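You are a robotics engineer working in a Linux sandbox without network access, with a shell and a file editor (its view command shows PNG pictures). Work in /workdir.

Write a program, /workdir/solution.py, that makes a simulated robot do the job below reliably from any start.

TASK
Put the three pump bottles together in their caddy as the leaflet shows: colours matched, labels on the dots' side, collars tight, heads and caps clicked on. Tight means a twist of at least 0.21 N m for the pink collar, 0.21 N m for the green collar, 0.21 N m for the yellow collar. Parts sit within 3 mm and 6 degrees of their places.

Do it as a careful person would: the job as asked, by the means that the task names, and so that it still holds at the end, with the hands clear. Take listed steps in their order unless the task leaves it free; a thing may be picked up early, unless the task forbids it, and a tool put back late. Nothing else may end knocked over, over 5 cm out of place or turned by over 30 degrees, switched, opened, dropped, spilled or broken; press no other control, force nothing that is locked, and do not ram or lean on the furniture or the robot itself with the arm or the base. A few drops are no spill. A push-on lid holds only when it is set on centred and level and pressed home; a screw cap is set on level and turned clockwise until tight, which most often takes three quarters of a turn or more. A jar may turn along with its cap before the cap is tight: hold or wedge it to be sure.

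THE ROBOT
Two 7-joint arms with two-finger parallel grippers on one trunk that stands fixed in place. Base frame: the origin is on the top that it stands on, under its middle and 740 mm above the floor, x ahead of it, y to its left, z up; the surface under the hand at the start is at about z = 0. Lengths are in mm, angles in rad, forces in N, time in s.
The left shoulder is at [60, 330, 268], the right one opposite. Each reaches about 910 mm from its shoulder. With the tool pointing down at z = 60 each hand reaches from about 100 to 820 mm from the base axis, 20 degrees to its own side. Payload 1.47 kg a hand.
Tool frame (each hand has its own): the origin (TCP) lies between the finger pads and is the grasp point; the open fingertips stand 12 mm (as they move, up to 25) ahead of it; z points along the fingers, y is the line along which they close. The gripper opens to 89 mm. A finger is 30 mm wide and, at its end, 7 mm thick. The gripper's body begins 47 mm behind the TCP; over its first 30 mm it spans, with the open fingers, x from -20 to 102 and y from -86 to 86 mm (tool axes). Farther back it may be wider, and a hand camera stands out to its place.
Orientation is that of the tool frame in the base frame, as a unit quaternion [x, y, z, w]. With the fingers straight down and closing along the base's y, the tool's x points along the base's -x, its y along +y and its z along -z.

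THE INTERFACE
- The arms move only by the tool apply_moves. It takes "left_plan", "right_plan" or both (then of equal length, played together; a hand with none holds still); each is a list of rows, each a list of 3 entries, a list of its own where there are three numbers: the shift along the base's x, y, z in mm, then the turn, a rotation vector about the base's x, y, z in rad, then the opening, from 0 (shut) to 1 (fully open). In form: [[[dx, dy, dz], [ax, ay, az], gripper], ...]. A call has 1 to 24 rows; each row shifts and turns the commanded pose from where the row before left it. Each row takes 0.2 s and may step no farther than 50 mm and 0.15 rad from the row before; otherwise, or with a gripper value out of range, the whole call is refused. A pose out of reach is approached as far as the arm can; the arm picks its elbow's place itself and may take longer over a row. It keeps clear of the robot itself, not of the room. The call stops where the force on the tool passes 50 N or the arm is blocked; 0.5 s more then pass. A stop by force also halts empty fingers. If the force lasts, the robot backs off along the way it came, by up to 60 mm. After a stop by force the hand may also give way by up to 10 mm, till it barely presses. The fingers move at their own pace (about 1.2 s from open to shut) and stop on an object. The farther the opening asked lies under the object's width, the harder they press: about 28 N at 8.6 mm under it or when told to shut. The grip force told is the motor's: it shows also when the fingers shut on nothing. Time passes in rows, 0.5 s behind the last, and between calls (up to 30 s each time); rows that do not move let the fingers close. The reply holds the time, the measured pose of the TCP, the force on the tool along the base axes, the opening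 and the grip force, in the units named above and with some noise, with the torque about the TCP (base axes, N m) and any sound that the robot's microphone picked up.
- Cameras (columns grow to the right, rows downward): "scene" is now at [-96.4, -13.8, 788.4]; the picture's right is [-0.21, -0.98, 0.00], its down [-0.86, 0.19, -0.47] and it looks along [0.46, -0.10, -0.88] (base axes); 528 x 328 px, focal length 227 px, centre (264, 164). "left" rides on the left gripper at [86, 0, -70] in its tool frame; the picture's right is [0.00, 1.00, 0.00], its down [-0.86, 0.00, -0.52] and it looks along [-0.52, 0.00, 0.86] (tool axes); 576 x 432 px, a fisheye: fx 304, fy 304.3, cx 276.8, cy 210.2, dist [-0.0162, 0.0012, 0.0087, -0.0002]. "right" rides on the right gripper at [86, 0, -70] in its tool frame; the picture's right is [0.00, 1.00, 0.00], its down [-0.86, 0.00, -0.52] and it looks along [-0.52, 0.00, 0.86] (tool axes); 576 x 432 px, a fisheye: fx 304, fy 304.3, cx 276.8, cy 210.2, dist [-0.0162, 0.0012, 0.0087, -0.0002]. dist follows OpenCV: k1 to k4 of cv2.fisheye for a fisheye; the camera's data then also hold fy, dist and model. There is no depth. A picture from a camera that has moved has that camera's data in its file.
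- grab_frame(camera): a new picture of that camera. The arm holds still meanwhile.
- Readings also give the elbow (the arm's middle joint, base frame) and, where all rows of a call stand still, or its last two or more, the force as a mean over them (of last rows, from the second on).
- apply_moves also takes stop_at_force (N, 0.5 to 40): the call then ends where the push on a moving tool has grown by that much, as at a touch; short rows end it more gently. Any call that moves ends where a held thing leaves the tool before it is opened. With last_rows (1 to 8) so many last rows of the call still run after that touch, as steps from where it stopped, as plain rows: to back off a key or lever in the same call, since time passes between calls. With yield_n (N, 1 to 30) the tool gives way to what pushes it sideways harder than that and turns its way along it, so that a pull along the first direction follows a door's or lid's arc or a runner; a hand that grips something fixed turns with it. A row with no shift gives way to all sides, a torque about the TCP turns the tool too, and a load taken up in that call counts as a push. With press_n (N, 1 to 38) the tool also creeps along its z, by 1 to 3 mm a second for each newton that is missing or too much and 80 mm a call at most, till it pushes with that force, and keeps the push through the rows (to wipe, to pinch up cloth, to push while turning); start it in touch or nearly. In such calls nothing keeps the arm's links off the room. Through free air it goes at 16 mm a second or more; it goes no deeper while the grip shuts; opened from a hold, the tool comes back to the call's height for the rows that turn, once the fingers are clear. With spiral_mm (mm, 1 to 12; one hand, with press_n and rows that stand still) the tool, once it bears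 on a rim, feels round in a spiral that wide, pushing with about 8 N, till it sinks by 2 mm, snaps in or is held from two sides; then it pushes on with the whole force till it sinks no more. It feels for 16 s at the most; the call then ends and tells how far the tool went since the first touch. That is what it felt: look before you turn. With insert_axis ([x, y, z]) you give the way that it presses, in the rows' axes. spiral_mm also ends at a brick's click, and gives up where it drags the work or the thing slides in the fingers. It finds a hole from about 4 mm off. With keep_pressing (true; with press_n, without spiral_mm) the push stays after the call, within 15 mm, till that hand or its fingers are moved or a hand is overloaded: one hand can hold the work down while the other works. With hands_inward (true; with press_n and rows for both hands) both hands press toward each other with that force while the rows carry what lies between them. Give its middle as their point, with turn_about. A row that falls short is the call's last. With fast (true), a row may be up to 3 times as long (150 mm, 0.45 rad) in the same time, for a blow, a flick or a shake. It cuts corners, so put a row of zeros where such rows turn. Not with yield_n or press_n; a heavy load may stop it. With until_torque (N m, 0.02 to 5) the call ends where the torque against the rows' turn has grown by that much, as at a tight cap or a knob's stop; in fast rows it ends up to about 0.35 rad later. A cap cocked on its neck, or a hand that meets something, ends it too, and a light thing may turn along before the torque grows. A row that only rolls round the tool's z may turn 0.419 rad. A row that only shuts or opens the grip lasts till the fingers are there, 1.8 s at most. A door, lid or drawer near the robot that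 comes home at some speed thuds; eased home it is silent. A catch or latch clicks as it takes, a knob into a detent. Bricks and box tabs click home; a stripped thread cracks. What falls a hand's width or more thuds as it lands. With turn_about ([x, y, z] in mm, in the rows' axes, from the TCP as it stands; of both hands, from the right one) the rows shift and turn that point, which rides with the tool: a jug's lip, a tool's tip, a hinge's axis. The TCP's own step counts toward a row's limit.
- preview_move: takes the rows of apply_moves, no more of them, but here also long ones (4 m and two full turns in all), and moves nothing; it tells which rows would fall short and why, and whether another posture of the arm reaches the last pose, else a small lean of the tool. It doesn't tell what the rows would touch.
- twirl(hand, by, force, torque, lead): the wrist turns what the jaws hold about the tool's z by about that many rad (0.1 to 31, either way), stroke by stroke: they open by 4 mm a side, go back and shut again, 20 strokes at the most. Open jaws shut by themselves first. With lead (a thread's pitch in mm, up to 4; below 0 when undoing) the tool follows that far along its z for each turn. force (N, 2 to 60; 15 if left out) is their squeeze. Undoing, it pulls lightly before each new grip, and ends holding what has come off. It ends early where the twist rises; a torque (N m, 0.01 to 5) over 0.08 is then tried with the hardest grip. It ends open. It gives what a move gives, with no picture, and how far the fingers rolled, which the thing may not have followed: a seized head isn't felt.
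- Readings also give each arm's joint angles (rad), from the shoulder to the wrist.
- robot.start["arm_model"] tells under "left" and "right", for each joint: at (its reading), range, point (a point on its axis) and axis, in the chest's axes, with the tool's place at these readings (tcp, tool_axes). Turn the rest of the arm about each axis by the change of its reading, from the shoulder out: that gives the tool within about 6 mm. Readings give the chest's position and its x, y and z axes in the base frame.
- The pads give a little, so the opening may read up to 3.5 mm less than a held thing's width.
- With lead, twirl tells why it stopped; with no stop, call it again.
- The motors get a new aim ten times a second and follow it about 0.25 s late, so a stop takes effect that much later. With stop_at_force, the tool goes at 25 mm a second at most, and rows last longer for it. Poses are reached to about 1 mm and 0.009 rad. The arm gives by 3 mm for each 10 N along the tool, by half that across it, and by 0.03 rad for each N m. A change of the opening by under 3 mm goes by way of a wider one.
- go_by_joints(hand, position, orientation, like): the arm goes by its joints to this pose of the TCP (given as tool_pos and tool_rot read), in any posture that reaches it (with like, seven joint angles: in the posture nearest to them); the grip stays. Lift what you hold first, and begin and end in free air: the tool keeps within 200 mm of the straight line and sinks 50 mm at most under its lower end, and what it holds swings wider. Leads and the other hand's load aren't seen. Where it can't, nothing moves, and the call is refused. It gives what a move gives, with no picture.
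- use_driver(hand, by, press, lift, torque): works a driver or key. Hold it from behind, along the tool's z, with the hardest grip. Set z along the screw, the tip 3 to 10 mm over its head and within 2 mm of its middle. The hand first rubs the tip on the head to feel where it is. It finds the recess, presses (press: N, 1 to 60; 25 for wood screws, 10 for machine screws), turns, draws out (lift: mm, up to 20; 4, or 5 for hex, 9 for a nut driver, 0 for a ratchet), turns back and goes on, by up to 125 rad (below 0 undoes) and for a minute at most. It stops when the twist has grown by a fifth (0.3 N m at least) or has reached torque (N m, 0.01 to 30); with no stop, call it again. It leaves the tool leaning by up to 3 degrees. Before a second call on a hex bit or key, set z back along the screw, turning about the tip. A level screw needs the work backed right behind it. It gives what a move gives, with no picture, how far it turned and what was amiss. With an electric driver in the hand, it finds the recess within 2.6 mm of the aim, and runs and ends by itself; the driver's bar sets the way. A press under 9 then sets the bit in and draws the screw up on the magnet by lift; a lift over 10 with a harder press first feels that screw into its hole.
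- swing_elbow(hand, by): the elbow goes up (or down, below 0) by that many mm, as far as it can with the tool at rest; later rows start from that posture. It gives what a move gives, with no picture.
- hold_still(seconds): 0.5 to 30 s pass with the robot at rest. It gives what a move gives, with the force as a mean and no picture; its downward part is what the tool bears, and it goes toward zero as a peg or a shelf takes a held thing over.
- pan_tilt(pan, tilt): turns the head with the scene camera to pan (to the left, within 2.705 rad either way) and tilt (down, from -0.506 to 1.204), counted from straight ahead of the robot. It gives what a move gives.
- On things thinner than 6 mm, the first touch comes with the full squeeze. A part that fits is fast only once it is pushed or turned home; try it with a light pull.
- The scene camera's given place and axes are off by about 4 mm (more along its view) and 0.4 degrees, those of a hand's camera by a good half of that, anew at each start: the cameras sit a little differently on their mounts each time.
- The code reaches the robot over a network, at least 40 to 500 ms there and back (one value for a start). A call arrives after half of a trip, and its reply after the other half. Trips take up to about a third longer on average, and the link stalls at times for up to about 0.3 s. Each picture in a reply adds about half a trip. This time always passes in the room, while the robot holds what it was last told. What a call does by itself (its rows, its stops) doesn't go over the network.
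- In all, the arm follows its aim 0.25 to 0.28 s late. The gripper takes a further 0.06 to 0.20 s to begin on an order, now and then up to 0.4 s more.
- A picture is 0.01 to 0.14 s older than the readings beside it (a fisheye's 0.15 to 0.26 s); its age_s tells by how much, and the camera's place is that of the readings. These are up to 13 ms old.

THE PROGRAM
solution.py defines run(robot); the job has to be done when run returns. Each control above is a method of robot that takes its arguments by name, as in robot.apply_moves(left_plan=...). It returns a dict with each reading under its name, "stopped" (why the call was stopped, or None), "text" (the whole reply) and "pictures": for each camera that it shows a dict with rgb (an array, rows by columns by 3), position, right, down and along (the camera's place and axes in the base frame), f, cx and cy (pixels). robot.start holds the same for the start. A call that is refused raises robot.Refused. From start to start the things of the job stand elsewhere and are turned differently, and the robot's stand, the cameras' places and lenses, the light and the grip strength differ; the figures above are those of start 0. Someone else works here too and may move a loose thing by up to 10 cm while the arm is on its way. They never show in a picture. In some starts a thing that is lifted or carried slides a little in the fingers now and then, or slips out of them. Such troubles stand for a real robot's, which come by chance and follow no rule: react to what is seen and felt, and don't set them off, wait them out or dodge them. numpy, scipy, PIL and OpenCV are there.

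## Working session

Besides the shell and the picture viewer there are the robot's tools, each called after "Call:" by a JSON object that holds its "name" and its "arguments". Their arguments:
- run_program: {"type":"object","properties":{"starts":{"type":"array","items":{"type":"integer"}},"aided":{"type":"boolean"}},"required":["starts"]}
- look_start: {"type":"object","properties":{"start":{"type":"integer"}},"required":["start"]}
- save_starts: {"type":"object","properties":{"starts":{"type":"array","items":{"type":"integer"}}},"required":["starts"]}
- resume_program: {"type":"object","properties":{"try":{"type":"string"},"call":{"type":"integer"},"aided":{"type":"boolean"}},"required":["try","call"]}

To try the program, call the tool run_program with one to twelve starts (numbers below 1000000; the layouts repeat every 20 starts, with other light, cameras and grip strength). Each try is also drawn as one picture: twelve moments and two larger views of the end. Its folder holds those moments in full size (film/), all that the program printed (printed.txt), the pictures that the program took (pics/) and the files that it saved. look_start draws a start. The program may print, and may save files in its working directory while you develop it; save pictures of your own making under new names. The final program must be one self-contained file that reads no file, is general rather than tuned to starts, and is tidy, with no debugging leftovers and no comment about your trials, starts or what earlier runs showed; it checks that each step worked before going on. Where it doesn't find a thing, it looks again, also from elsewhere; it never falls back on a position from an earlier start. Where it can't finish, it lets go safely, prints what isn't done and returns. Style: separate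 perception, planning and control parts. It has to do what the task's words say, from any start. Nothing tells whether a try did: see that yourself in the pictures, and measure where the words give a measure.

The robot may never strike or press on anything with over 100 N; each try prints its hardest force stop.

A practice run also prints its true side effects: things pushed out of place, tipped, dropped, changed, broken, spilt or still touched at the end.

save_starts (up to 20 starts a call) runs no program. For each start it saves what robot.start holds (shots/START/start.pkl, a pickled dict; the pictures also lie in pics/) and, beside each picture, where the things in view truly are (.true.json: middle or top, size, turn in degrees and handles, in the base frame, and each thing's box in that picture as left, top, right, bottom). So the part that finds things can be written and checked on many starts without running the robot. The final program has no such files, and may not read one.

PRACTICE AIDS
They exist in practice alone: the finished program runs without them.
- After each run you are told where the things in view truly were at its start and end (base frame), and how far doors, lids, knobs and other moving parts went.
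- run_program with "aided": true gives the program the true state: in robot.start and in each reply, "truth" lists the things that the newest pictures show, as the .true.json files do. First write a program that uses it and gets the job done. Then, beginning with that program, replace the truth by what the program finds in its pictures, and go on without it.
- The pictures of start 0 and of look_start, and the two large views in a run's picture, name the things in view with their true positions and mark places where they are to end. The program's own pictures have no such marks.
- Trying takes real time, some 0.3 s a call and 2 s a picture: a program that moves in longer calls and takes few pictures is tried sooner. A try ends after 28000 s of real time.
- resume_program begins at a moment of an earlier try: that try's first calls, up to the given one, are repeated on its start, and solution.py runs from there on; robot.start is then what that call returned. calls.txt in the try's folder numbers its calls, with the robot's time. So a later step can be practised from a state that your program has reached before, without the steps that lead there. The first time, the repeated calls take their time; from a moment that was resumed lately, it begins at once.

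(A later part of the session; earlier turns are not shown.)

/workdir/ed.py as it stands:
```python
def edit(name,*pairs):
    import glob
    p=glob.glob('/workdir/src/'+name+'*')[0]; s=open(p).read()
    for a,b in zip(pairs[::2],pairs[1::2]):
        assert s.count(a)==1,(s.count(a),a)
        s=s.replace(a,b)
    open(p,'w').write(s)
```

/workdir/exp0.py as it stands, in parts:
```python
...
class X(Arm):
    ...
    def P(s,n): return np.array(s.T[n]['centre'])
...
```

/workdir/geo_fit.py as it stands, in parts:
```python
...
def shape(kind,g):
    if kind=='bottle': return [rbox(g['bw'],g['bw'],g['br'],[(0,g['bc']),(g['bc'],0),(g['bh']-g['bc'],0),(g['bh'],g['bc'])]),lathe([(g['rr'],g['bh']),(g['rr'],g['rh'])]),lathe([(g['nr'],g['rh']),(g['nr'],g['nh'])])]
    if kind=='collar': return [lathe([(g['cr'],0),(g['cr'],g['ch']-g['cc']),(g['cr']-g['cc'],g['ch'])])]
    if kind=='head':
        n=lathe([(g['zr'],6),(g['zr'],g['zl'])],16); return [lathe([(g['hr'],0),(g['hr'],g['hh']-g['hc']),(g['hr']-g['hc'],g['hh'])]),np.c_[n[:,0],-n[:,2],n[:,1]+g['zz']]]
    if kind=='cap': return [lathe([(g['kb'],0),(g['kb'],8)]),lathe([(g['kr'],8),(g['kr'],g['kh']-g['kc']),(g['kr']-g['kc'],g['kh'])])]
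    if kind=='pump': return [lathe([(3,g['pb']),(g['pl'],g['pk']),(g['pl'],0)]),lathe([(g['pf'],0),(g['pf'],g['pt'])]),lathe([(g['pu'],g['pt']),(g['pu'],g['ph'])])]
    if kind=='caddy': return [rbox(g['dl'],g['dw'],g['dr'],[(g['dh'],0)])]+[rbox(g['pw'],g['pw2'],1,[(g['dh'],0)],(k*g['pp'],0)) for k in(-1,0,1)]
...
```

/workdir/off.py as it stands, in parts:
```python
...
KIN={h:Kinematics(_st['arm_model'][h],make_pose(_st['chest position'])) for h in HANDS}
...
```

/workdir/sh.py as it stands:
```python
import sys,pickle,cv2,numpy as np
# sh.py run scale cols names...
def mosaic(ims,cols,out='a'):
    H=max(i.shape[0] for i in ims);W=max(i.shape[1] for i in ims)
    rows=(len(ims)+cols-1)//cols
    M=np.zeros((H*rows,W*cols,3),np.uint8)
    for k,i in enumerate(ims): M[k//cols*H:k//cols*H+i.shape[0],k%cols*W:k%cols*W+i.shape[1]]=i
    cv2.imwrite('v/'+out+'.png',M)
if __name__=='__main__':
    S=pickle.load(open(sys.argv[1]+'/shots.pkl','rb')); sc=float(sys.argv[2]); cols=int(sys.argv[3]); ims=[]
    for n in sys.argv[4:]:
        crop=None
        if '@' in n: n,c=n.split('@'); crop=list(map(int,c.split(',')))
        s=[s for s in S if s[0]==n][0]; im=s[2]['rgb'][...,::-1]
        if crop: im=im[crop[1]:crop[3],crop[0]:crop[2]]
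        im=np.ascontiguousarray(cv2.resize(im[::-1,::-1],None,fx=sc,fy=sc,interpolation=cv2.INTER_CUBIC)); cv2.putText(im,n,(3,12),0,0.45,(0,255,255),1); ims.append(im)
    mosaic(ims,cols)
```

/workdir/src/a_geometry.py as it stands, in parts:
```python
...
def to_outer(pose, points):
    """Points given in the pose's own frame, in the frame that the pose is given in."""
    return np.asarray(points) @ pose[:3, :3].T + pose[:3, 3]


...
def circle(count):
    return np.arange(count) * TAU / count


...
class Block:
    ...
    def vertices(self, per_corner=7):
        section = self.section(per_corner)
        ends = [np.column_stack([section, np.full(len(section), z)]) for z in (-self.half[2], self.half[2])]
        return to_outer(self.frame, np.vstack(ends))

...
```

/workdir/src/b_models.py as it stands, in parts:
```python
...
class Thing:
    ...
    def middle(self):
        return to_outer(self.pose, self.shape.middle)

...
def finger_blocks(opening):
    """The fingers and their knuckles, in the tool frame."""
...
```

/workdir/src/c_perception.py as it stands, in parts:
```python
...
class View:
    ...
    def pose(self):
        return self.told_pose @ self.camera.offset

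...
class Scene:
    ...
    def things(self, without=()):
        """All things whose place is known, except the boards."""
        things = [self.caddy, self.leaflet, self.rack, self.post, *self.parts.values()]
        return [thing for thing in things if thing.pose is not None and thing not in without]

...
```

```bash
cd /workdir && cat src/d_planning.py
```

```text
# ======================================================================================
# Planning
# ======================================================================================

HIGH = 345.0  # at this height a hand passes over everything on the table
STRIDE, TURN_STRIDE = 36.0, 0.13
FAR = 25.0  # gaps beyond this are not told apart
TRAVEL_GAP, TIGHT_GAP = 14.0, 2.0

# Where a part is held: a height on its axis, how far the fingertips reach past that point,
# the width there, and the stretch of the axis along which the pads may bear.
Grip = namedtuple("Grip", "height depth width stretch")
GRIPS = {"bottle": Grip(62, 10, 46.0, (5, 80)), "pump": Grip(10, 6, 13.0, (3, 17)),
         "collar": Grip(9, 6, 31.0, (0, 18)), "head": Grip(7.5, 4, 17.0, (0, 15)),
         "cap": Grip(46, 9, 38.7, (8, 64))}
# How far above its seat a part is clear of what it goes into or onto.
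ENTRY_HEIGHTS = {"bottle": 35.0, "pump": 104.0, "collar": 46.0, "head": 11.5, "cap": 62.5}
# Leans from which a squat part, let go on its rim, settles upright.
SETTLING_LEANS = {"collar": (0.25, 0.5), "head": (0.2, 0.4)}

# hold is the part's pose in the tool frame; attitude is the tool's rotation for setting the part
# down on the table, or None if it goes straight into the set.
Grasp = namedtuple("Grasp", "hold width opening attitude")
Route = namedtuple("Route", "poses joints")
Delivery = namedtuple("Delivery", "route goal")


def pointing_down(position, looking):
    """The tool's pose with the fingers down and its camera looking along that heading."""
    return make_pose(position, turn(Z * looking) @ np.diag([-1.0, 1, -1]))


def backed_off(tool, distance):
    return shifted(tool, -tool[:3, 2] * distance)


def tool_tilt(rotation):
    return math.acos(np.clip(-rotation[2, 2], -1, 1))


def standoff(part, grasp):
    """How far the open hand must be drawn back from the grasp to be clear of the part."""
    return max(40.0, 40 - to_outer(grasp.hold, part.shape.vertices)[:, 2].min())


def lift_height(part):
    hanging = part.kind == "pump" and tilt_of(part.pose) < 0.5
    return ENTRY_HEIGHTS["pump"] + 12 if hanging else 50.0 if part.middle[2] > 55 else 35.0


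def sweep(start, goal, spin=None, base=None):
    """Poses from start to goal, turning by spin about the vertical, along an arc if a base is given."""
    if spin is None:
        spin = wrap(heading(goal[:3, 1]) - heading(start[:3, 1]))
    rest = turn_vector((turn(Z * spin) @ start[:3, :3]).T @ goal[:3, :3])
    first, last = start[:3, 3], goal[:3, 3]
    count = math.ceil(max(norm(last - first) * (1 if base is None else 1.25) / STRIDE,
                          (abs(spin) + norm(rest)) / TURN_STRIDE, 1e-6))
    poses = []
    for share in np.arange(1, count + 1) / count:
        position = first + share * (last - first)
        if base is not None:
            radius = np.interp(share, [0, 1], [norm((end - base)[:2]) for end in (first, last)])
            bearing = np.interp(share, [0, 1], [heading(end - base) for end in (first, last)])
            position = base + radius * level(bearing) + position[2] * Z
        poses.append(make_pose(position, turn(Z * spin * share) @ start[:3, :3] @ turn(rest * share)))
    return poses


def best_first(candidates, surcharge):
    """Yields (cost, item) candidates by rising cost plus surcharge, which is worked out only as needed.

    The surcharge function gives an extra cost with the item to yield, or None to reject it.
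    """
    waiting = []
    for index, (cost, item) in enumerate(sorted(candidates, key=lambda candidate: candidate[0])):
        while waiting and waiting[0][0] <= cost:
            yield heapq.heappop(waiting)[2]
        verdict = surcharge(item)
        if verdict is not None:
            heapq.heappush(waiting, (cost + verdict[0], index, verdict[1]))
    while waiting:
        yield heapq.heappop(waiting)[2]


def crowding_cost(gap):
    return 12 / gap ** 1.5 - 12 / FAR ** 1.5


class Body:
    """A hand with its opening and its load, in the tool frame."""

    def __init__(self, opening, part=None, hold=None):
        self.solid, self.probes = self.bare(round(min(opening, FULL_OPENING)))
        if part is not None:
            self.solid = Solid.union([self.solid, part.shape.solid.at(hold)])
            self.probes = np.vstack([self.probes, to_outer(hold, part.shape.vertices)])
        self.low, self.high = self.probes.min(0) - FAR, self.probes.max(0) + FAR

    @staticmethod
    @functools.lru_cache(maxsize=None)
    def bare(opening):
        blocks = finger_blocks(opening) + HAND_BODY + HAND_CAMERA
        return Solid.of(blocks), np.vstack([block.corners for block in blocks])

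    def distance(self, tool, points):
        local = to_inner(tool, points)
        return self.solid.distance(local[((local > self.low) & (local < self.high)).all(1)]).min(initial=FAR)


class Workspace:
    """What one arm has to keep clear of, and the routes that do so."""

    def __init__(self, scene, arm, other_arm, without=()):
        self.arm = arm
        cloud = np.vstack([thing.cloud for thing in scene.things(without)])
        self.cloud = cloud[np.argsort(cloud[:, 2])]
        self.boards = Solid.union(board.solid for board in scene.boards)
        self.board_rims = np.vstack([np.zeros((0, 3))] + [
            board.cloud[board.shape.solid.distance(board.shape.cloud * [1, 1, 0] + Z * 4) > -0.5]
            for board in scene.boards])
        self.robot = Solid.union([other_arm, Solid.of(arm.blocks(arm.zero)).only([0, -1])])
        self.tall = Solid.union([other_arm] + [thing.solid for thing in scene.things()
                                               if thing.kind in ("leaflet", "post")])

    def gap(self, tool, body):
        """The hand's distance from everything. Table and boards are known best, so they count triple."""
        probes = to_outer(tool, body.probes)
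        low, high = probes.min(0) - FAR, probes.max(0) + FAR
        cloud = self.cloud[np.searchsorted(self.cloud[:, 2], low[2]):]
        cloud = cloud[(cloud[:, 0] > low[0]) & (cloud[:, 0] < high[0])
                      & (cloud[:, 1] > low[1]) & (cloud[:, 1] < high[1])]
        gap = min(body.distance(tool, cloud), 3 * probes[:, 2].min())
        near = self.robot.only(norm(self.robot.frames[:, :3, 3] - tool[:3, 3]) < norm(self.robot.halves) + 290)
        gap = min(gap, near.distance(probes).min() - 8)
        if probes[:, 2].min() < BOARD_HEIGHT + FAR / 3:
            gap = min(gap, 3 * self.boards.distance(probes).min(), 3 * body.distance(tool, self.board_rims))
        return gap

    def arm_is_clear(self, joints, tool, body):
        if joints is None or self.arm.slack(joints) < 0.06 or abs(joints[5]) < 0.12 or joints[3] < 0.55:
            return False
        spine = self.arm.spine(joints)
        points = np.vstack([np.linspace(start, end, 7) for start, end in zip(spine[1:], spine[2:])])
        room = self.arm.LINK_RADIUS + 8
        if self.tall.distance(points).min() < room or body.distance(tool, points[:7]) < 0:
            return False
        low = points[points[:, 2] < 160 + room]
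        return all(point[2] > room + BOARD_HEIGHT and norm(self.cloud - point).min() > room for point in low)

    def trace(self, joints, poses, body, gap):
        """The joints after the poses, or None if the arm cannot pass them with that gap."""
        for pose in poses:
            joints = self.arm.follow(joints, pose)
            if not self.arm_is_clear(joints, pose, body) or self.gap(pose, body) < gap:
                return None
        return joints

    def route(self, joints, start, goal, body):
        """A straight move if that is clear, else the lowest clear way up, across and down."""
        spin = wrap(heading(goal[:3, 1]) - heading(start[:3, 1]))
        swing = heading(goal[:3, 3] - self.arm.base) - heading(start[:3, 3] - self.arm.base)
        spin += TAU * round((joints[6] + swing - spin) / TAU)
        end_gap = min(self.gap(start, body), self.gap(goal, body))
        if norm(goal[:3, 3] - start[:3, 3]) < 130 or start[2, 3] > goal[2, 3] + 60:
            poses = sweep(start, goal, spin)
            end = self.trace(joints, poses, body, np.clip(end_gap - 1, 0.5, TRAVEL_GAP))
            if end is not None:
                return Route(poses, end)
        lowest = max(start[2, 3], goal[2, 3])
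        heights = np.arange(lowest, 430, 28.0)
        if start[2, 3] > goal[2, 3] + 60:
            heights = np.append(heights, np.arange(lowest - 40, goal[2, 3] + 30, -40.0))
        for height, base in itertools.product(heights, (None, self.arm.base)):
            over_start, over_goal = (shifted(end, Z * (height - end[2, 3])) for end in (start, goal))
            legs = [sweep(start, over_start), sweep(over_start, over_goal, spin, base), sweep(over_goal, goal)]
            if any(self.gap(pose, body) < TRAVEL_GAP for pose in legs[1][::-3] + [over_start]):
                continue
            end = joints
            for leg, gap in zip(legs, (min(end_gap - 1, TIGHT_GAP), TRAVEL_GAP, min(end_gap - 1, 8))):
                end = end if end is None else self.trace(end, leg, body, gap)
            if end is not None:
                return Route(sum(legs, []), end)
        return None

    def entry(self, goal):
        """The pose high over the table from which the hand comes down to the goal."""
        outward = (backed_off(goal, 120)[:3, 3] - self.arm.base) * [1, 1, 0]
        position = self.arm.base + unit(outward) * np.clip(norm(outward), 210, 540) + Z * HIGH
        return pointing_down(position, heading(goal[:3, 1]) - math.pi / 2)

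    def route_from_entry(self, goal, body):
        entry = self.entry(goal)
        joints = self.arm.natural(entry)
        if joints is None or self.gap(entry, body) < TRAVEL_GAP:
            return None
        if not self.arm_is_clear(self.arm.follow(joints, goal, 12), goal, body):
            return None
        return self.route(joints, entry, goal, body)


def grasp_frames(part):
    """Tool rotations in the part's frame that close across it or along it, with their pitch from its top."""
    rotation = part.pose[:3, :3]
    first = 0.0 if part.kind == "bottle" or tilt_of(part.pose) < 0.1 else heading(rotation[2]) + math.pi / 2
    closings = [level(first + angle) for angle in circle(4 if part.kind == "bottle" else 24)]
    for closing in closings + [Z, -Z] * (part.kind in SETTLING_LEANS):
        if abs(rotation[2] @ closing) > 0.45:
            continue
        approach = -Z if closing[2] == 0 else unit(-rotation[2] * [1, 1, 0])
        for pitch in np.radians(np.arange(-180, 180, 7.5)):
            z_axis = turn(closing * pitch) @ approach
            frame = np.column_stack([np.cross(closing, z_axis), closing, z_axis])
            if tool_tilt(rotation @ frame) < 1.1:
                yield frame, pitch if closing[2] == 0 else None


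def release_attitudes(part, frame, pitch):
    """The ways to end a grasp, as (cost, tool rotation); the rotation is None for the way into the set."""
    tilt = tilt_of(part.pose)
    if pitch is None:
        return [(22.0, part.pose[:3, :3] @ frame)] * (abs(tilt - math.pi / 2) < 0.2)
    if part.kind == "pump":
        return [(3 * abs(pitch), None)] * (abs(pitch) < 1.6)
    ends = [(6 * abs(pitch), None)] * (abs(pitch) < (0.55 if part.kind == "bottle" and tilt < 0.3 else 0.01))
    leans = [(8.0, 0.0)]
    if tilt > 0.9:
        leans += [(8 + 3 * lean, lean) for lean in SETTLING_LEANS.get(part.kind, ())] + [(20.0, math.pi / 2)]
    for cost, lean in leans:
        attitude = frame @ turn(Y * -math.copysign(lean, pitch))
        if tool_tilt(attitude) < 1.1:
            ends.append((cost + 2 * tool_tilt(attitude) ** 2, attitude))
    return ends


def grasp_candidates(part):
    """All (cost, Grasp) by which the pads bear well on the part without touching what it rests on."""
    grip, shape = GRIPS[part.kind], part.shape
    floor = to_outer(part.pose, shape.vertices)[:, 2].min()
    axis = np.outer(np.arange(*grip.stretch) + 0.5, Z)
    for frame, pitch in grasp_frames(part):
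        width = grip.width if pitch is not None else 2 * shape.blocks[0].half[2]
        tip = tip_reach(width)
        corners = lattice([-15, 15], [-width / 2 - 9, width / 2 + 9], [tip]).reshape(-1, 3)
        cost = 2 * tool_tilt(part.pose[:3, :3] @ frame) ** 2
        if part.kind in ("bottle", "head"):
            cost += (0.6 if part.kind == "bottle" else 0) * abs(frame[0, 1])
            cost += (1.0 if part.kind == "head" else 0) * frame[1, 1] ** 2
        ends = release_attitudes(part, frame, pitch)
        if part.kind == "head" and abs(frame[1, 1]) > 0.55:
            ends = [end for end in ends if end[1] is not None]
        square_on = pitch is not None and abs(pitch) < 0.01
        for end_cost, attitude in ends:
            options = []
            for aside, less in itertools.product((0,) if square_on else (0, -8, 8), (0, 1.5, 3, 4.5, 6, 8, 11)):
                tool = make_pose(grip.height * Z - frame @ [aside, 0, tip - grip.depth + less], frame)
                hold = inverse(tool)
                on_pad = to_outer(hold, axis)
                contact = ((abs(on_pad[:, 0]) < 14) & (on_pad[:, 2] < tip) & (on_pad[:, 2] > tip - 37)).sum()
                if pitch is None:
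                    contact = 2 * (grip.depth - less) + 8
                if contact < 6 or to_outer(part.pose @ tool, corners)[:, 2].min() < floor + 1:
                    continue
                if attitude is not None:
                    bottom = (to_outer(hold, shape.vertices) @ attitude[2]).min()
                    if (corners @ attitude[2]).min() < bottom + 1:
                        continue
                options.append((cost + end_cost + 20 / contact + 0.1 * less + 0.03 * abs(aside),
                                Grasp(hold, width, None, attitude)))
            yield from sorted(options, key=lambda option: option[0])[:4]


class Planner:
    """Chooses looks, grasps and routes from what the scene believes."""

    def __init__(self, scene, arms):
        self.scene, self.arms = scene, arms
        self.parks = {hand: pointing_down(arm.base + [240, 0.7 * arm.base[1], HIGH], math.copysign(2.4, arm.base[1]))
                      for hand, arm in arms.items()}
        self.parked = {hand: Solid.union([Solid.of(arm.blocks(arm.natural(self.parks[hand]))),
                                          Body(FULL_OPENING).solid.at(self.parks[hand])])
                       for hand, arm in arms.items()}
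        self.failures = []

    def workspace(self, hand, without=()):
        other = HANDS[1 - HANDS.index(hand)]
        return Workspace(self.scene, self.arms[hand], self.parked[other], without)

    def hands_for(self, place):
        """The hands, the better placed one first."""
        return sorted(HANDS, key=lambda hand: norm((place - self.arms[hand].base)[:2]))

    def survey_poses(self, hand):
        """Poses from which one hand's camera sees its half of the table from all sides."""
        side = math.copysign(1, self.arms[hand].base[1])
        stops = [(250, 120, -0.1), (430, 100, 0.1), (330, 160, 1.2), (520, 330, 2.2), (400, 490, 1.9),
                 (210, 540, 3.3), (230, 130, 3.3), (420, 330, -1.57)]
        return [pointing_down((x, side * y, HIGH), side * looking) for x, y, looking in stops]

    def looks(self, hand, place, distances, heading_cost, lowest=0.0):
        """Yields lists of poses, best first, that show the place from those horizontal distances."""
        space, body = self.workspace(hand), Body(FULL_OPENING)
        things = [thing for thing in self.scene.things() if thing.solid.distance(place[None])[0] > 0]
        blockers = Solid.union([space.robot] + [thing.solid for thing in things])
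        lowest = max(lowest, place[2] + 95, 150)
        options = [(heading_cost(looking) + (height - lowest) / 70 + extra / 50, (looking, height, extra))
                   for looking in circle(16) for height in np.arange(lowest, HIGH + 1, 35) for extra in (0, 50, 100)]

        def check(option):
            looking, height, extra = option
            poses = [pointing_down(place * [1, 1, 0] + (CAMERA_MOUNT[0, 3] - distance - extra) * level(looking)
                                   + Z * height, looking) for distance in distances]
            for pose in poses:
                eye = (pose @ CAMERA_MOUNT)[:3, 3]
                if (not 175 < norm((pose[:3, 3] - space.arm.base)[:2]) < 690
                        or norm((eye - place)[:2]) > 1.2 * (eye - place)[2]
                        or blockers.first_hit(eye, place[None], 6)[0] < 0.97 or space.gap(pose, body) < 18):
                    return None
            route = space.route_from_entry(poses[0], body)
            if route and space.trace(route.joints, sweep(poses[0], poses[-1]), body, TRAVEL_GAP) is not None:
                return 0, poses
            return None

        return best_first(options, check)

    def free_spots(self, part, count=5):
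        """Flat, open places within reach of both hands, as (cost, point on the surface)."""
        grid = table_grid(20, 0).reshape(-1, 3)
        (near, far), (right, left) = TABLE
        reaches = np.array([norm(grid - arm.base) for arm in self.arms.values()])
        grid = grid[(reaches.min(0) > 215) & (reaches.min(0) < 520) & (grid[:, 0] > near + 110)
                    & (grid[:, 0] < far - 100) & (grid[:, 1] > right + 100) & (grid[:, 1] < left - 100)]
        tall = Solid.union(thing.solid for thing in self.scene.things([part]))
        boards = Solid.union(board.solid for board in self.scene.boards)
        edge = Solid(boards.frames, boards.halves + Z * 200, boards.radii).distance(grid)
        room = np.min([tall.distance(grid + Z * height) for height in (12, 60, 112)], 0)
        reach = np.max([norm(grid - arm.base) for arm in self.arms.values()], 0)
        costs = (norm((grid - part.middle)[:, :2]) / 250 + np.maximum(110 - room, 0) / 15
                 + np.maximum(reach - 620, 0) / 60 + 2 * ((edge > 0) & (edge < 50)))
        spots = []
        for index in np.argsort(costs):
            point = grid[index] + Z * BOARD_HEIGHT * (edge[index] < 0)
            if (abs(edge[index]) > 32 and room[index] > 40 and len(spots) < count
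                    and all(norm(point - other) > 70 for _, other in spots)):
                spots.append((costs[index], point))
        return spots

    def goals(self, part, grasp, spots, tool):
        """The part's possible end poses with this grasp, as (cost, pose)."""
        if grasp.attitude is None:
            seat = self.scene.seat(part)
            poses = [(0, seat @ make_pose(rotation=turn(Z * spin)))
                     for spin in circle(1 if part.kind in ("bottle", "head") else 16)]
        else:
            poses = []
            for (cost, spot), spin in itertools.product(spots, circle(12)):
                rotation = turn(Z * spin) @ grasp.attitude @ grasp.hold[:3, :3]
                bottom = (part.shape.vertices @ rotation[2]).min()
                poses.append((cost, make_pose(spot - rotation @ part.shape.middle * [1, 1, 0] - Z * bottom, rotation)))
        return [(cost + 0.25 * abs(wrap(heading(pose[:3, :3] @ grasp.hold[1, :3]) - heading(tool[:3, 1]))), pose)
                for cost, pose in poses]

    def delivery(self, space, joints, tool, part, grasp, spots=None):
        """The best way to carry the held part to over its seat, or to over a free spot."""
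        carrying, open_hand = Body(grasp.width, part, grasp.hold), Body(grasp.width + 10)
        if spots is None and grasp.attitude is not None:
            spots = self.free_spots(part)

        def check(goal):
            end = goal @ inverse(grasp.hold)
            if norm((end[:3, 3] - space.arm.base)[:2]) > 720:
                return None
            gap = min(space.gap(pose, open_hand) for pose in (end, backed_off(end, 45)))
            return (crowding_cost(gap), goal) if gap > TIGHT_GAP else None

        for goal in itertools.islice(best_first(self.goals(part, grasp, spots, tool), check), 10):
            end = goal @ inverse(grasp.hold)
            over = shifted(end, Z * (ENTRY_HEIGHTS[part.kind] + 16 if grasp.attitude is None else 35))
            rest = sweep(over, end) + sweep(end, backed_off(end, standoff(part, grasp)))
            if space.route_from_entry(end, open_hand) is None:
                continue
            route = space.route(joints, tool, over, carrying)
            if route and space.trace(route.joints, rest, open_hand, 1) is not None:
                return Delivery(route, goal)
        return None

    def grasp(self, part):
        """The best hand and grasp for the next move of the part, or None."""
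        spaces = {hand: self.workspace(hand, [part]) for hand in self.hands_for(part.middle)}
        nearest = next(iter(spaces.values()))
        spots = self.free_spots(part)
        cloud = part.shape.cloud[::2]
        bulk = cloud[part.shape.solid.only([0]).distance(cloud) < 0.1] if part.kind == "head" else cloud

        def check(grasp):
            tool = part.pose @ inverse(grasp.hold)
            if Body(grasp.width).distance(inverse(grasp.hold), bulk) < -1.2:
                return None
            reach = abs(to_outer(grasp.hold, cloud)[:, 1]).max() if part.kind == "head" else grasp.width / 2
            verdicts = []
            for play in (7, 3.5):
                body = Body(2 * (reach + play))
                gap = nearest.gap(tool, body)
                if gap > TIGHT_GAP:
                    gap = min([gap] + [nearest.gap(backed_off(tool, back), body) for back in (25, 55)])
                if gap > TIGHT_GAP:
                    verdicts.append((crowding_cost(gap) + 3 / play, grasp._replace(opening=2 * (reach + play))))
                if gap > 8:
                    break
            if not verdicts:
                return None
            cost, grasp = min(verdicts, key=lambda verdict: verdict[0])
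            return cost + 4 * sum(self.alike(tool, failed) for _, failed in self.failures), grasp

        for grasp in itertools.islice(best_first(grasp_candidates(part), check), 150):
            for hand, space in spaces.items():
                if self.can_transfer(hand, space, part, grasp, spots):
                    return hand, grasp
        return None

    @staticmethod
    def alike(first, second):
        shift, rotation = difference(first, second)
        return norm(shift) < 15 and norm(rotation) < 0.25

    def can_transfer(self, hand, space, part, grasp, spots):
        tool = part.pose @ inverse(grasp.hold)
        hover, lifted = backed_off(tool, standoff(part, grasp)), shifted(tool, Z * lift_height(part))
        body = Body(grasp.opening)
        if norm((tool[:3, 3] - space.arm.base)[:2]) > 720:
            return False
        route = space.route_from_entry(hover, body)
        if route is None:
            return False
        joints = space.trace(route.joints, sweep(hover, tool) + sweep(tool, lifted), body, 1)
        return joints is not None and self.delivery(space, joints, lifted, part, grasp, spots) is not None
```

```bash
cd /workdir && cat ed.py off.py t2.py all2.sh t4.py; cat exp0.py | head -150; ls /tmp/sc*.pkl; ls runs
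```

```text
def edit(name,*pairs):
    import glob
    p=glob.glob('/workdir/src/'+name+'*')[0]; s=open(p).read()
    for a,b in zip(pairs[::2],pairs[1::2]):
        assert s.count(a)==1,(s.count(a),a)
        s=s.replace(a,b)
    open(p,'w').write(s)
import pickle,time,sys,os
os.environ['OPENBLAS_NUM_THREADS']='1'
exec(''.join(open('/workdir/src/'+f).read() for f in sorted(os.listdir('/workdir/src')) if f[0] in 'abcd' and f.endswith('.py')))
cv2.setNumThreads(1)
from sh import mosaic
np.set_printoptions(precision=2,suppress=True,linewidth=200)
STARTS=(100,101,103,104,105,106,110,111,112,113,117,119)
_st=pickle.load(open('/workdir/shots/3/start.pkl','rb'))
KIN={h:Kinematics(_st['arm_model'][h],make_pose(_st['chest position'])) for h in HANDS}
TN={'bottle':'bottle','pump':'pump','collar':'collar','head':'pump head','cap':'travel cap'}
def rsolid(r,hand,p):
    S=[]
    for h in HANDS:
        T=make_pose(r[h+'_tool_pos'],Rotation.from_quat(r[h+'_tool_rot']).as_matrix())
        S+=[Solid.of(finger_blocks(r[h+'_grip_width'])+(HAND_BODY+HAND_CAMERA if h!=hand else [])).at(T),Solid.of(KIN[h].blocks(np.array(r[h+'_joint angles'])))]
    return Solid.union(S)
def addv(sc,shots,f):
    for n,h,p,_,r in shots:
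        if f(n): v=sc.add_view(h,p,rsolid(r,h,p)); v.name=n
def tcentre(th):
    c={'bottle':[0,0,53],'pump':[0,0,-33.5],'collar':[0,0,9],'head':[0,-3,7.5],'cap':[0,0,32],'caddy':[0,0,20]}[th.kind]; return to_outer(th.pose,c)
def err(th,T):
    t=T.get((th.colour+' '+TN[th.kind]) if th.colour else 'bottle caddy')
    if th.pose is None: return 'LOST',True
    e=tcentre(th)-t['centre']; tl=np.degrees(tilt_of(th.pose))-t['tilt']; y=np.degrees(wrap(heading(th.pose[:3,0])-np.radians(t['yaw']))) if th.kind in('bottle','head','caddy') and t['tilt']<5 else 0
    return f'{e} tilt {t["tilt"]}{tl:+.0f} yaw{y:+.0f}',(norm(e)>2.2 or abs(tl)>5 or abs(y)>(12 if th.kind=='head' else 3))
def draw(th,v,sc,px=300,reach=3,pad=14):
    P=outline(th,v)[0]; uv=v.project(P)[0]; c=(uv.max(0)+uv.min(0))/2; k=px/(np.ptp(uv,axis=0).max()+pad); A=np.array([[k,0,px/2-k*c[0]],[0,k,px/2-k*c[1]]])
    im=cv2.warpAffine(np.clip(v.image[...,::-1]*1.4,0,255).astype(np.uint8),A,(px,px),flags=cv2.INTER_CUBIC)
    f=lambda uv,col:[cv2.circle(im,(int(round(p[0])),int(round(p[1]))),1,col,-1) for p in uv@A[:,:2].T+A[:,2]]
    f(uv,(255,255,0)); e=sc.edges(th,[v],reach)[0]
    if len(e.offsets): f(v.project(e.points+e.normals/norm(e.normals)[:,None]**2*e.offsets[:,None])[0],(0,0,255))
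    cv2.putText(im,f'{th.name} {getattr(v,"name",v.number)}',(3,12),0,.45,(0,255,255)); return im
from off import *
for s in map(int,sys.argv[1:]):
    shots=pickle.load(open(f'runs/010_start{s}/shots.pkl','rb')); T=pickle.load(open(f'runs/010_start{s}/truth.pkl','rb'))
    sc=Scene(); addv(sc,shots,lambda n:n[:2] in('sr','sl')); t=time.time()
    sc.learn_table_colour(); sc.find_leaflet(); t1=time.time()
    L=T.get('bottle leaflet'); print('==',s,'leaflet',None if sc.leaflet.pose is None else (to_outer(sc.leaflet.pose,[100,0,0])[:2],round(np.degrees(heading(sc.leaflet.pose[:3,0]))-90)),L and (L['centre'][:2],L['yaw']),f'{t1-t:.1f}s')
    q=sc.find_caddy(); addv(sc,shots,lambda n:n[:2] in('cr','cl')); sc.calibrate(); m=sc.orient_caddy(); t2=time.time(); print(' caddy q %.2f %.2f dots %.2f'%(q,sc.quality(sc.caddy,sc.views_of(sc.caddy,8)),m),err(sc.caddy,T)[0],f'{t2-t1:.1f}s')
    sc.find_boards(); print(' boards',[(b.pose[:2,3].round(),round(np.degrees(heading(b.pose[:3,0]))-90)) for b in sc.boards],[T[n]['centre'][:2] for n in('bottle board','pump board') if n in T],f'{time.time()-t2:.1f}s')
    qs=[];t=time.time()
    for k in('bottle','pump','cap','collar','head'):
        for c in COLOURS:
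            p=sc.parts[k,c]; q=sc.find(p); e,bad=err(p,T); qs.append(q)
            if bad and k!='head': print('   ',p.name,'q %.2f'%q,e)
        if k=='pump': sc.find_rack(); qs[-3:]=[sc.refine(sc.parts[k,c]) for c in COLOURS]
    print(' q',np.array(qs),f'{time.time()-t:.1f}s')
    c0=[np.concatenate(difference(c.offset,np.eye(4)))*[1,1,1,1e3,1e3,1e3] for c in sc.cameras.values()]
    sc.calibrate()
    c1=[np.concatenate(difference(c.offset,np.eye(4)))*[1,1,1,1e3,1e3,1e3] for c in sc.cameras.values()]
    print(' dcal',(np.ravel(c1)-np.ravel(c0)).round(1))
    addv(sc,shots,lambda n:n[:2] not in('cr','cl','sr','sl')); 
    for c in COLOURS:
        p=sc.parts['head',c]; q=sc.find(p); e,bad=err(p,T)
        if bad or tilt_of(p.pose)>.01: print('   ',p.name,'q %.2f'%q,e,p.pose is not None and [v.name for v in sc.views_of(p,2)])
    pickle.dump(sc,open(f'/tmp/sc{s}.pkl','wb'))
(python3 t2.py 100 101 103 104 105 106 > /tmp/o1 &  python3 t2.py 110 111 112 113 117 119 > /tmp/o2; wait); cat /tmp/o1 /tmp/o2 | grep -v "boards\|dcal\|caddy q\|yaw[-+]9[0-9]$" | sed 's/array//' | cut -c1-150
from off import *
for s in map(int,sys.argv[1:]):
    sc=pickle.load(open(f'/tmp/sc{s}.pkl','rb')); 
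    for p in sc.parts.values():
        p.shape=SHAPES[p.kind]
        if tilt_of(p.pose)<.3 and tilt_of(p.pose)>0.001: 
            m=p.middle; p.pose=make_pose([m[0],m[1],min((0,8,116),key=lambda z:abs(z-p.pose[2,3]))],turn(Z*heading(p.pose[:3,0])))
    pl=Planner(sc,KIN); out=[]; t0=time.time()
    for k in STEPS:
        for c in COLOURS:
            p=sc.parts[k,c]
            for step in range(3):
                t=time.time(); L=next(pl.looks(pl.hands_for(p.middle)[0],p.middle,(25,105),lambda a:0),None); t1=time.time(); r=pl.grasp(p); dt=time.time()-t1
                if r is None: out.append(f'{p.name}: NONE {dt:.0f}s'); break
                h,g=r; tool=p.pose@inverse(g.hold); sp=pl.workspace(h,[p]); gap=sp.gap(tool,Body(g.opening))
                if L is None or g.attitude is not None or gap<5 or dt>2 or tool_tilt(tool)>.05 or t1-t>1: out.append(f'{p.name} {h[0]} tilt{np.degrees(tool_tilt(tool)):.0f}>{"seat" if g.attitude is None else round(np.degrees(tool_tilt(g.attitude)))} gap{gap:.1f} op{g.opening:.0f} {dt:.1f}s look {L and int(L[0][2,3])} {t1-t:.1f}s')
                if g.attitude is None: break
                q=sp.route_from_entry(backed_off(tool,standoff(p,g)),Body(g.opening)).joints; lifted=shifted(tool,Z*lift_height(p)); q=sp.trace(q,sweep(backed_off(tool,standoff(p,g)),tool)+sweep(tool,lifted),Body(g.opening),1)
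                p.pose=pl.delivery(sp,q,lifted,p,g).goal
                if tilt_of(p.pose)<.7: p.pose=make_pose([*p.middle[:2],0 if p.cloud[:,2].min()<4 else 8],turn(Z*heading(p.pose[:3,0])))
            p.pose=sc.seat(p); p.seated=True
    print(s,f'{time.time()-t0:.0f}s',*out,sep='\n    ',flush=True)
MODEL={'left': {'at': [1.29521, -0.53337, -0.81926, 2.04657, -0.38223, 1.48493, -2.55656], 'range': [[-3.05433, 3.05433], [-2.02458, 2.05949], [-3.05433, 3.05433], [-0.05236, 3.15905], [-3.05433, 3.05433], [-1.65806, 3.10669], [-3.05433, 3.05433]], 'point': [[60.0, 330.0, 0.0], [60.0, 330.0, 0.0], [19.5, 473.3, 252.3], [64.8, 454.1, 270.6], [370.4, 286.3, 312.8], [370.4, 286.3, 312.8], [433.7, 244.4, 215.8]], 'axis': [[0.0, 0.0, -1.0], [0.9623, 0.2722, 0.0], [0.1384, -0.4892, -0.8611], [0.4857, 0.7912, -0.3715], [-0.8306, 0.5502, 0.0858], [0.5522, 0.8337, 0.0001], [0.0, 0.0, 1.0]], 'slides': [False, False, False, False, False, False, False], 'tcp': [433.7, 244.4, 66.0], 'tool_axes': [[-1.0, 0.0, 0.0], [0.0, 1.0, 0.0], [0.0, 0.0, -1.0]]}, 'right': {'at': [0.68522, -0.21642, -0.01239, 2.05652, -0.00279, 1.30167, -2.46772], 'range': [[-3.05433, 3.05433], [-2.02458, 2.05949], [-3.05433, 3.05433], [-0.05236, 3.15905], [-3.05433, 3.05433], [-1.65806, 3.10669], [-3.05433, 3.05433]], 'point': [[60.0, -330.0, 0.0], [60.0, -330.0, 0.0], [11.3, -369.8, 286.2], [51.4, -337.9, 297.5], [325.6, -119.2, 281.1], [325.6, -119.2, 281.1], [385.0, -71.7, 184.1]], 'axis': [[0.0, 0.0, 1.0], [-0.6329, 0.7743, 0.0], [-0.1663, -0.1359, 0.9767], [-0.6235, 0.7818, 0.0027], [0.7532, 0.6016, -0.266], [-0.624, 0.7814, 0.0], [0.0, 0.0, -1.0]], 'slides': [False, False, False, False, False, False, False], 'tcp': [385.0, -71.7, 34.3], 'tool_axes': [[-1.0, 0.0, 0.0], [0.0, 1.0, 0.0], [0.0, 0.0, -1.0]]}}
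np.set_printoptions(precision=2,suppress=True,linewidth=200)
LOG=open('log.txt','w')
def log(*a): print(*a,file=LOG,flush=True)
D=lambda yaw,tilt=0: RZ(yaw)@RY(-tilt)@DOWN
class X(Arm):
    def __init__(s,robot):
        super().__init__(robot)
        if 'arm_model' in robot.start: m=robot.start['arm_model']
        else: m=MODEL
        s.K={h:Kin(m[h],np.array([0,0,268.])) for h in('left','right')}; s.T={}; s.upd(robot.start)
    def upd(s,r):
        for t in r.get('truth') or []: s.T[t['name']]=t
    def rep(s,h,tag,*names):
        l=s.last; s.upd(l)
        extra={k:v for k,v in l.items() if not(k.startswith('left_') or k.startswith('right_') or k.startswith('chest') or k.startswith('head') or 'joints allow' in k or k in('text','truth','pictures','time_s')) and v is not None and not k.startswith('stopped in')}
        if extra.get('stopped'): extra['stopped']=extra['stopped'].split('; the commanded')[0].replace('the force on the tool changed by as much as was asked','FORCE')
        log(tag,l['time_s'],l[h+'_tool_pos'],'F',l[h+'_wrist_force'],'M',l[h+'_moment'],'w',l[h+'_grip_width'],l[h+'_finger_force'],extra,*[(s.T[n]['centre'],s.T[n]['yaw'],s.T[n]['tilt']) for n in names])
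    def jump(s,h,p,R):
        p=np.array(p,float); q=s.K[h].natural(p,R)
        s.last=s.r.go_by_joints(hand=h,position=p.tolist(),orientation=Rot.from_matrix(R).as_quat().tolist(),like=q.tolist()); s.p[h]=p;s.R[h]=R
    def rows(s,h,rows,**kw):
        s.last=s.r.apply_moves(**{h+'_plan':[[list(map(float,a)),list(map(float,b)),s.g[h]] for a,b in rows]},**kw); return s.last
    def still(s,h,n=2,**kw): return s.rows(h,[([0,0,0],[0,0,0])]*n,**kw)
    def fine(s,h,p,R=None):
        R=s.R[h] if R is None else R
        s.go(h,p,R); s.still(h)
        e=np.array(p)-s.last[h+'_tool_pos']; w=Rot.from_matrix(R@Rot.from_quat(s.last[h+'_tool_rot']).as_matrix().T).as_rotvec()
        if np.linalg.norm(e)>.4 or np.linalg.norm(w)>.004:
            s.rows(h,[(e,w),([0,0,0],[0,0,0])]); log('   fine',e,w*1000,'->',np.array(p)-s.last[h+'_tool_pos'])
    def grip(s,h,w): s.g[h]=w/89; s.still(h,1)
    def down(s,h,d,f,step=5):
        n=math.ceil(d/step); s.rows(h,[([0,0,-d/n],[0,0,0])]*n,stop_at_force=f); s.sync(h)
    def pic(s,h,n):
        s.shot(h,n); s.shots[-1][4].update({k:v for k,v in s.last.items() if k not in('pictures','text','truth')}); s.save()
        for t in s.shots[-1][3] or []: s.T[t['name']]=t
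    def P(s,n): return np.array(s.T[n]['centre'])
    def Y(s,n): return np.radians(s.T[n]['yaw'])
/tmp/sc100.pkl
/tmp/sc101.pkl
/tmp/sc103.pkl
/tmp/sc104.pkl
/tmp/sc105.pkl
/tmp/sc106.pkl
/tmp/sc110.pkl
/tmp/sc111.pkl
/tmp/sc112.pkl
/tmp/sc113.pkl
/tmp/sc117.pkl
/tmp/sc119.pkl
002_start1
003_start1
004_start15
005_start1
005_start15
006_start15
007_start15
008_start15
009_start15
010_start100
010_start101
010_start103
010_start104
010_start105
010_start106
010_start110
010_start111
010_start112
010_start113
010_start117
010_start119
```

```bash
cd /workdir && python3 - <<'E'
from ed import edit
edit('d_','return [(22.0, part.pose[:3, :3] @ frame)] * (abs(tilt - math.pi / 2) < 0.2)','return [(22.0, part.pose[:3, :3] @ frame)] if abs(tilt - math.pi / 2) < 0.2 else []',
'return [(3 * abs(pitch), None)] * (abs(pitch) < 1.6)','return [(3 * abs(pitch), None)] if abs(pitch) < 1.6 else []',
'    ends = [(6 * abs(pitch), None)] * (abs(pitch) < (0.55 if part.kind == "bottle" and tilt < 0.3 else 0.01))','    slant = 0.55 if part.kind == "bottle" and tilt < 0.3 else 0.01\n    ends = [(6 * abs(pitch), None)] if abs(pitch) < slant else []')
E
(timeout 500 python3 t4.py 100 101 103 104 105 106 > /tmp/o1 2>&1 & timeout 500 python3 t4.py 110 111 112 113 117 119 > /tmp/o2 2>&1; wait); cat /tmp/o1 /tmp/o2
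```

```text
100
    19s
    green bottle l tilt15>seat gap6.5 op60 3.5s look 255 0.0s
    green collar r tilt15>15 gap7.8 op45 2.9s look 150 0.0s
    green head r tilt15>15 gap6.6 op31 1.0s look 150 0.0s
101
    18s
    green collar l tilt7>8 gap8.7 op45 2.6s look None 0.0s
    green head r tilt0>seat gap2.4 op31 1.1s look 150 0.0s
    yellow cap r tilt8>8 gap17.9 op53 0.4s look 150 0.0s
    yellow cap r tilt40>52 gap9.2 op53 1.5s look 150 0.0s
103
    61s
    green collar l tilt7>8 gap14.1 op45 44.6s look 150 0.0s
    pink head l tilt15>15 gap10.6 op31 1.4s look None 0.0s
    green head r tilt52>15 gap6.0 op42 0.9s look 150 0.0s
    yellow head l tilt0>seat gap7.0 op26 3.0s look 150 0.0s
    green cap l tilt45>seat gap25.0 op53 0.2s look 150 0.0s
104
    16s
    green bottle r tilt8>8 gap15.0 op60 0.3s look None 0.0s
    green bottle r tilt30>60 gap25.0 op60 1.3s look 150 0.0s
    pink collar r tilt15>15 gap9.5 op45 2.9s look 150 0.0s
    green head r tilt0>seat gap2.3 op25 0.6s look 150 0.0s
    yellow head r tilt0>seat gap4.9 op26 0.5s look 150 0.0s
105
    28s
    pink bottle r tilt8>seat gap12.6 op60 0.3s look None 0.0s
    yellow bottle l tilt38>52 gap22.8 op60 0.1s look 150 0.0s
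    pink collar r tilt38>38 gap6.1 op45 2.4s look None 0.0s
    green collar l tilt15>15 gap10.9 op45 2.8s look 150 0.0s
    yellow collar: NONE 1s
    pink head r tilt37>38 gap4.5 op32 6.4s look None 0.0s
    green head l tilt15>15 gap9.7 op31 1.7s look 150 0.0s
    yellow head r tilt53>15 gap5.0 op36 0.5s look 185 0.0s
    yellow cap l tilt0>seat gap4.7 op53 1.4s look 185 0.0s
106
    15s
    pink bottle l tilt15>seat gap25.0 op60 0.3s look 150 0.0s
    green bottle l tilt37>52 gap23.4 op60 0.2s look 150 0.0s
    pink head r tilt7>8 gap7.8 op38 1.6s look 150 0.0s
    green head r tilt8>52 gap10.6 op44 0.3s look 150 0.0s
    yellow cap l tilt37>52 gap14.0 op53 0.2s look 150 0.0s
110
    28s
    pink bottle r tilt8>seat gap14.2 op60 0.2s look None 0.0s
    yellow pump r tilt8>seat gap3.9 op27 5.4s look 220 0.0s
    yellow collar r tilt23>23 gap9.1 op45 4.2s look 150 0.0s
    pink head r tilt30>30 gap7.6 op37 1.1s look None 0.0s
    green head l tilt15>15 gap6.1 op33 5.4s look None 0.0s
    yellow head l tilt15>15 gap11.1 op43 0.4s look None 0.0s
    yellow head l tilt30>37 gap7.5 op43 2.4s look 150 0.0s
111
    14s
    pink bottle l tilt0>0 gap25.0 op60 0.3s look 150 0.0s
    pink bottle l tilt0>0 gap25.0 op60 0.3s look 150 0.0s
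    pink bottle l tilt0>0 gap25.0 op60 0.3s look 150 0.0s
    yellow bottle l tilt23>seat gap25.0 op60 0.3s look None 0.0s
    green collar: NONE 1s
    green head r tilt15>15 gap7.9 op43 2.8s look 150 0.0s
112
    17s
    pink bottle l tilt8>seat gap25.0 op60 0.3s look 150 0.1s
    yellow bottle l tilt16>38 gap17.2 op60 0.5s look 150 0.0s
    pink collar: NONE 1s
    yellow collar r tilt0>seat gap4.4 op45 1.6s look 150 0.0s
    pink head r tilt23>23 gap4.2 op35 3.7s look 150 0.0s
    yellow head r tilt7>8 gap6.0 op31 1.3s look 150 0.0s
113
    17s
    green bottle l tilt45>45 gap20.7 op60 0.1s look 150 0.0s
    yellow bottle r tilt8>seat gap23.6 op60 3.9s look 150 0.0s
    green collar r tilt17>seat gap19.6 op45 0.4s look 150 0.0s
    yellow head r tilt15>15 gap4.9 op31 2.1s look 150 0.0s
117
    16s
    green bottle l tilt37>52 gap23.7 op60 2.2s look 150 0.0s
    yellow bottle l tilt8>8 gap2.7 op53 1.9s look 150 0.0s
    yellow bottle l tilt38>52 gap13.0 op60 0.4s look 150 0.0s
    pink head l tilt7>8 gap7.7 op44 1.0s look None 0.0s
119
    18s
    pink bottle r tilt8>seat gap25.0 op60 3.2s look 150 0.0s
    green collar r tilt15>15 gap6.7 op45 2.7s look 150 0.0s
    yellow collar r tilt30>seat gap13.6 op45 0.3s look 150 0.0s
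    green head: NONE 1s
    pink cap l tilt0>seat gap3.8 op53 0.6s look 150 0.0s
```

```bash
cd /workdir && cat > top.py <<'E'
from off import *
COL={'pink':(160,90,255),'green':(60,200,60),'yellow':(0,220,240),None:(130,130,130),'wood':(120,160,200)}
def top(sc,centre=(360,-100),span=1300,px=800,tools=()):
    im=np.full((px,px,3),40,np.uint8); k=px/span
    f=lambda P:np.column_stack([px/2-(P[:,1]-centre[1])*k,px/2-(P[:,0]-centre[0])*k]).round().astype(np.int32)
    for th in sc.boards+sorted(sc.things(),key=lambda t:t.middle[2]):
        for b in th.shape.blocks:
            h=cv2.convexHull(f(to_outer(th.pose,b.vertices())))
            cv2.fillConvexPoly(im,h,COL[th.colour] if th.kind!='cap' else tuple(int(c*.5+120) for c in COL[th.colour])); cv2.polylines(im,[h],True,(0,0,0))
        if th.kind in('caddy','bottle'): p=f(to_outer(th.pose,np.array([[0,-38 if th.kind=='caddy' else -23,50]])))[0]; cv2.circle(im,tuple(map(int,p)),3,(255,255,255),-1)
    for a in KIN.values(): cv2.circle(im,tuple(map(int,f(a.base[None])[0])),int(64*k),(200,200,200),1)
    for T,op in tools:
        for b in finger_blocks(op)+HAND_BODY+HAND_CAMERA: cv2.polylines(im,[cv2.convexHull(f(to_outer(T,b.vertices())))],True,(255,255,0))
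    return im
def load(s):
    sc=pickle.load(open(f'/tmp/sc{s}.pkl','rb'))
    for p in sc.parts.values(): p.shape=SHAPES[p.kind]
    return sc
E
python3 - <<'E'
from top import *
import __main__,off
for n in dir(off): setattr(__main__,n,getattr(off,n))
ims=[]
for s in (105,111,112,119):
    sc=load(s); im=top(sc,px=700); cv2.putText(im,str(s),(5,20),0,.7,(255,255,255)); ims.append(im)
cv2.imwrite('v/a.png',np.vstack([np.hstack(ims[:2]),np.hstack(ims[2:])]))
E
```

```text
(no output)
```

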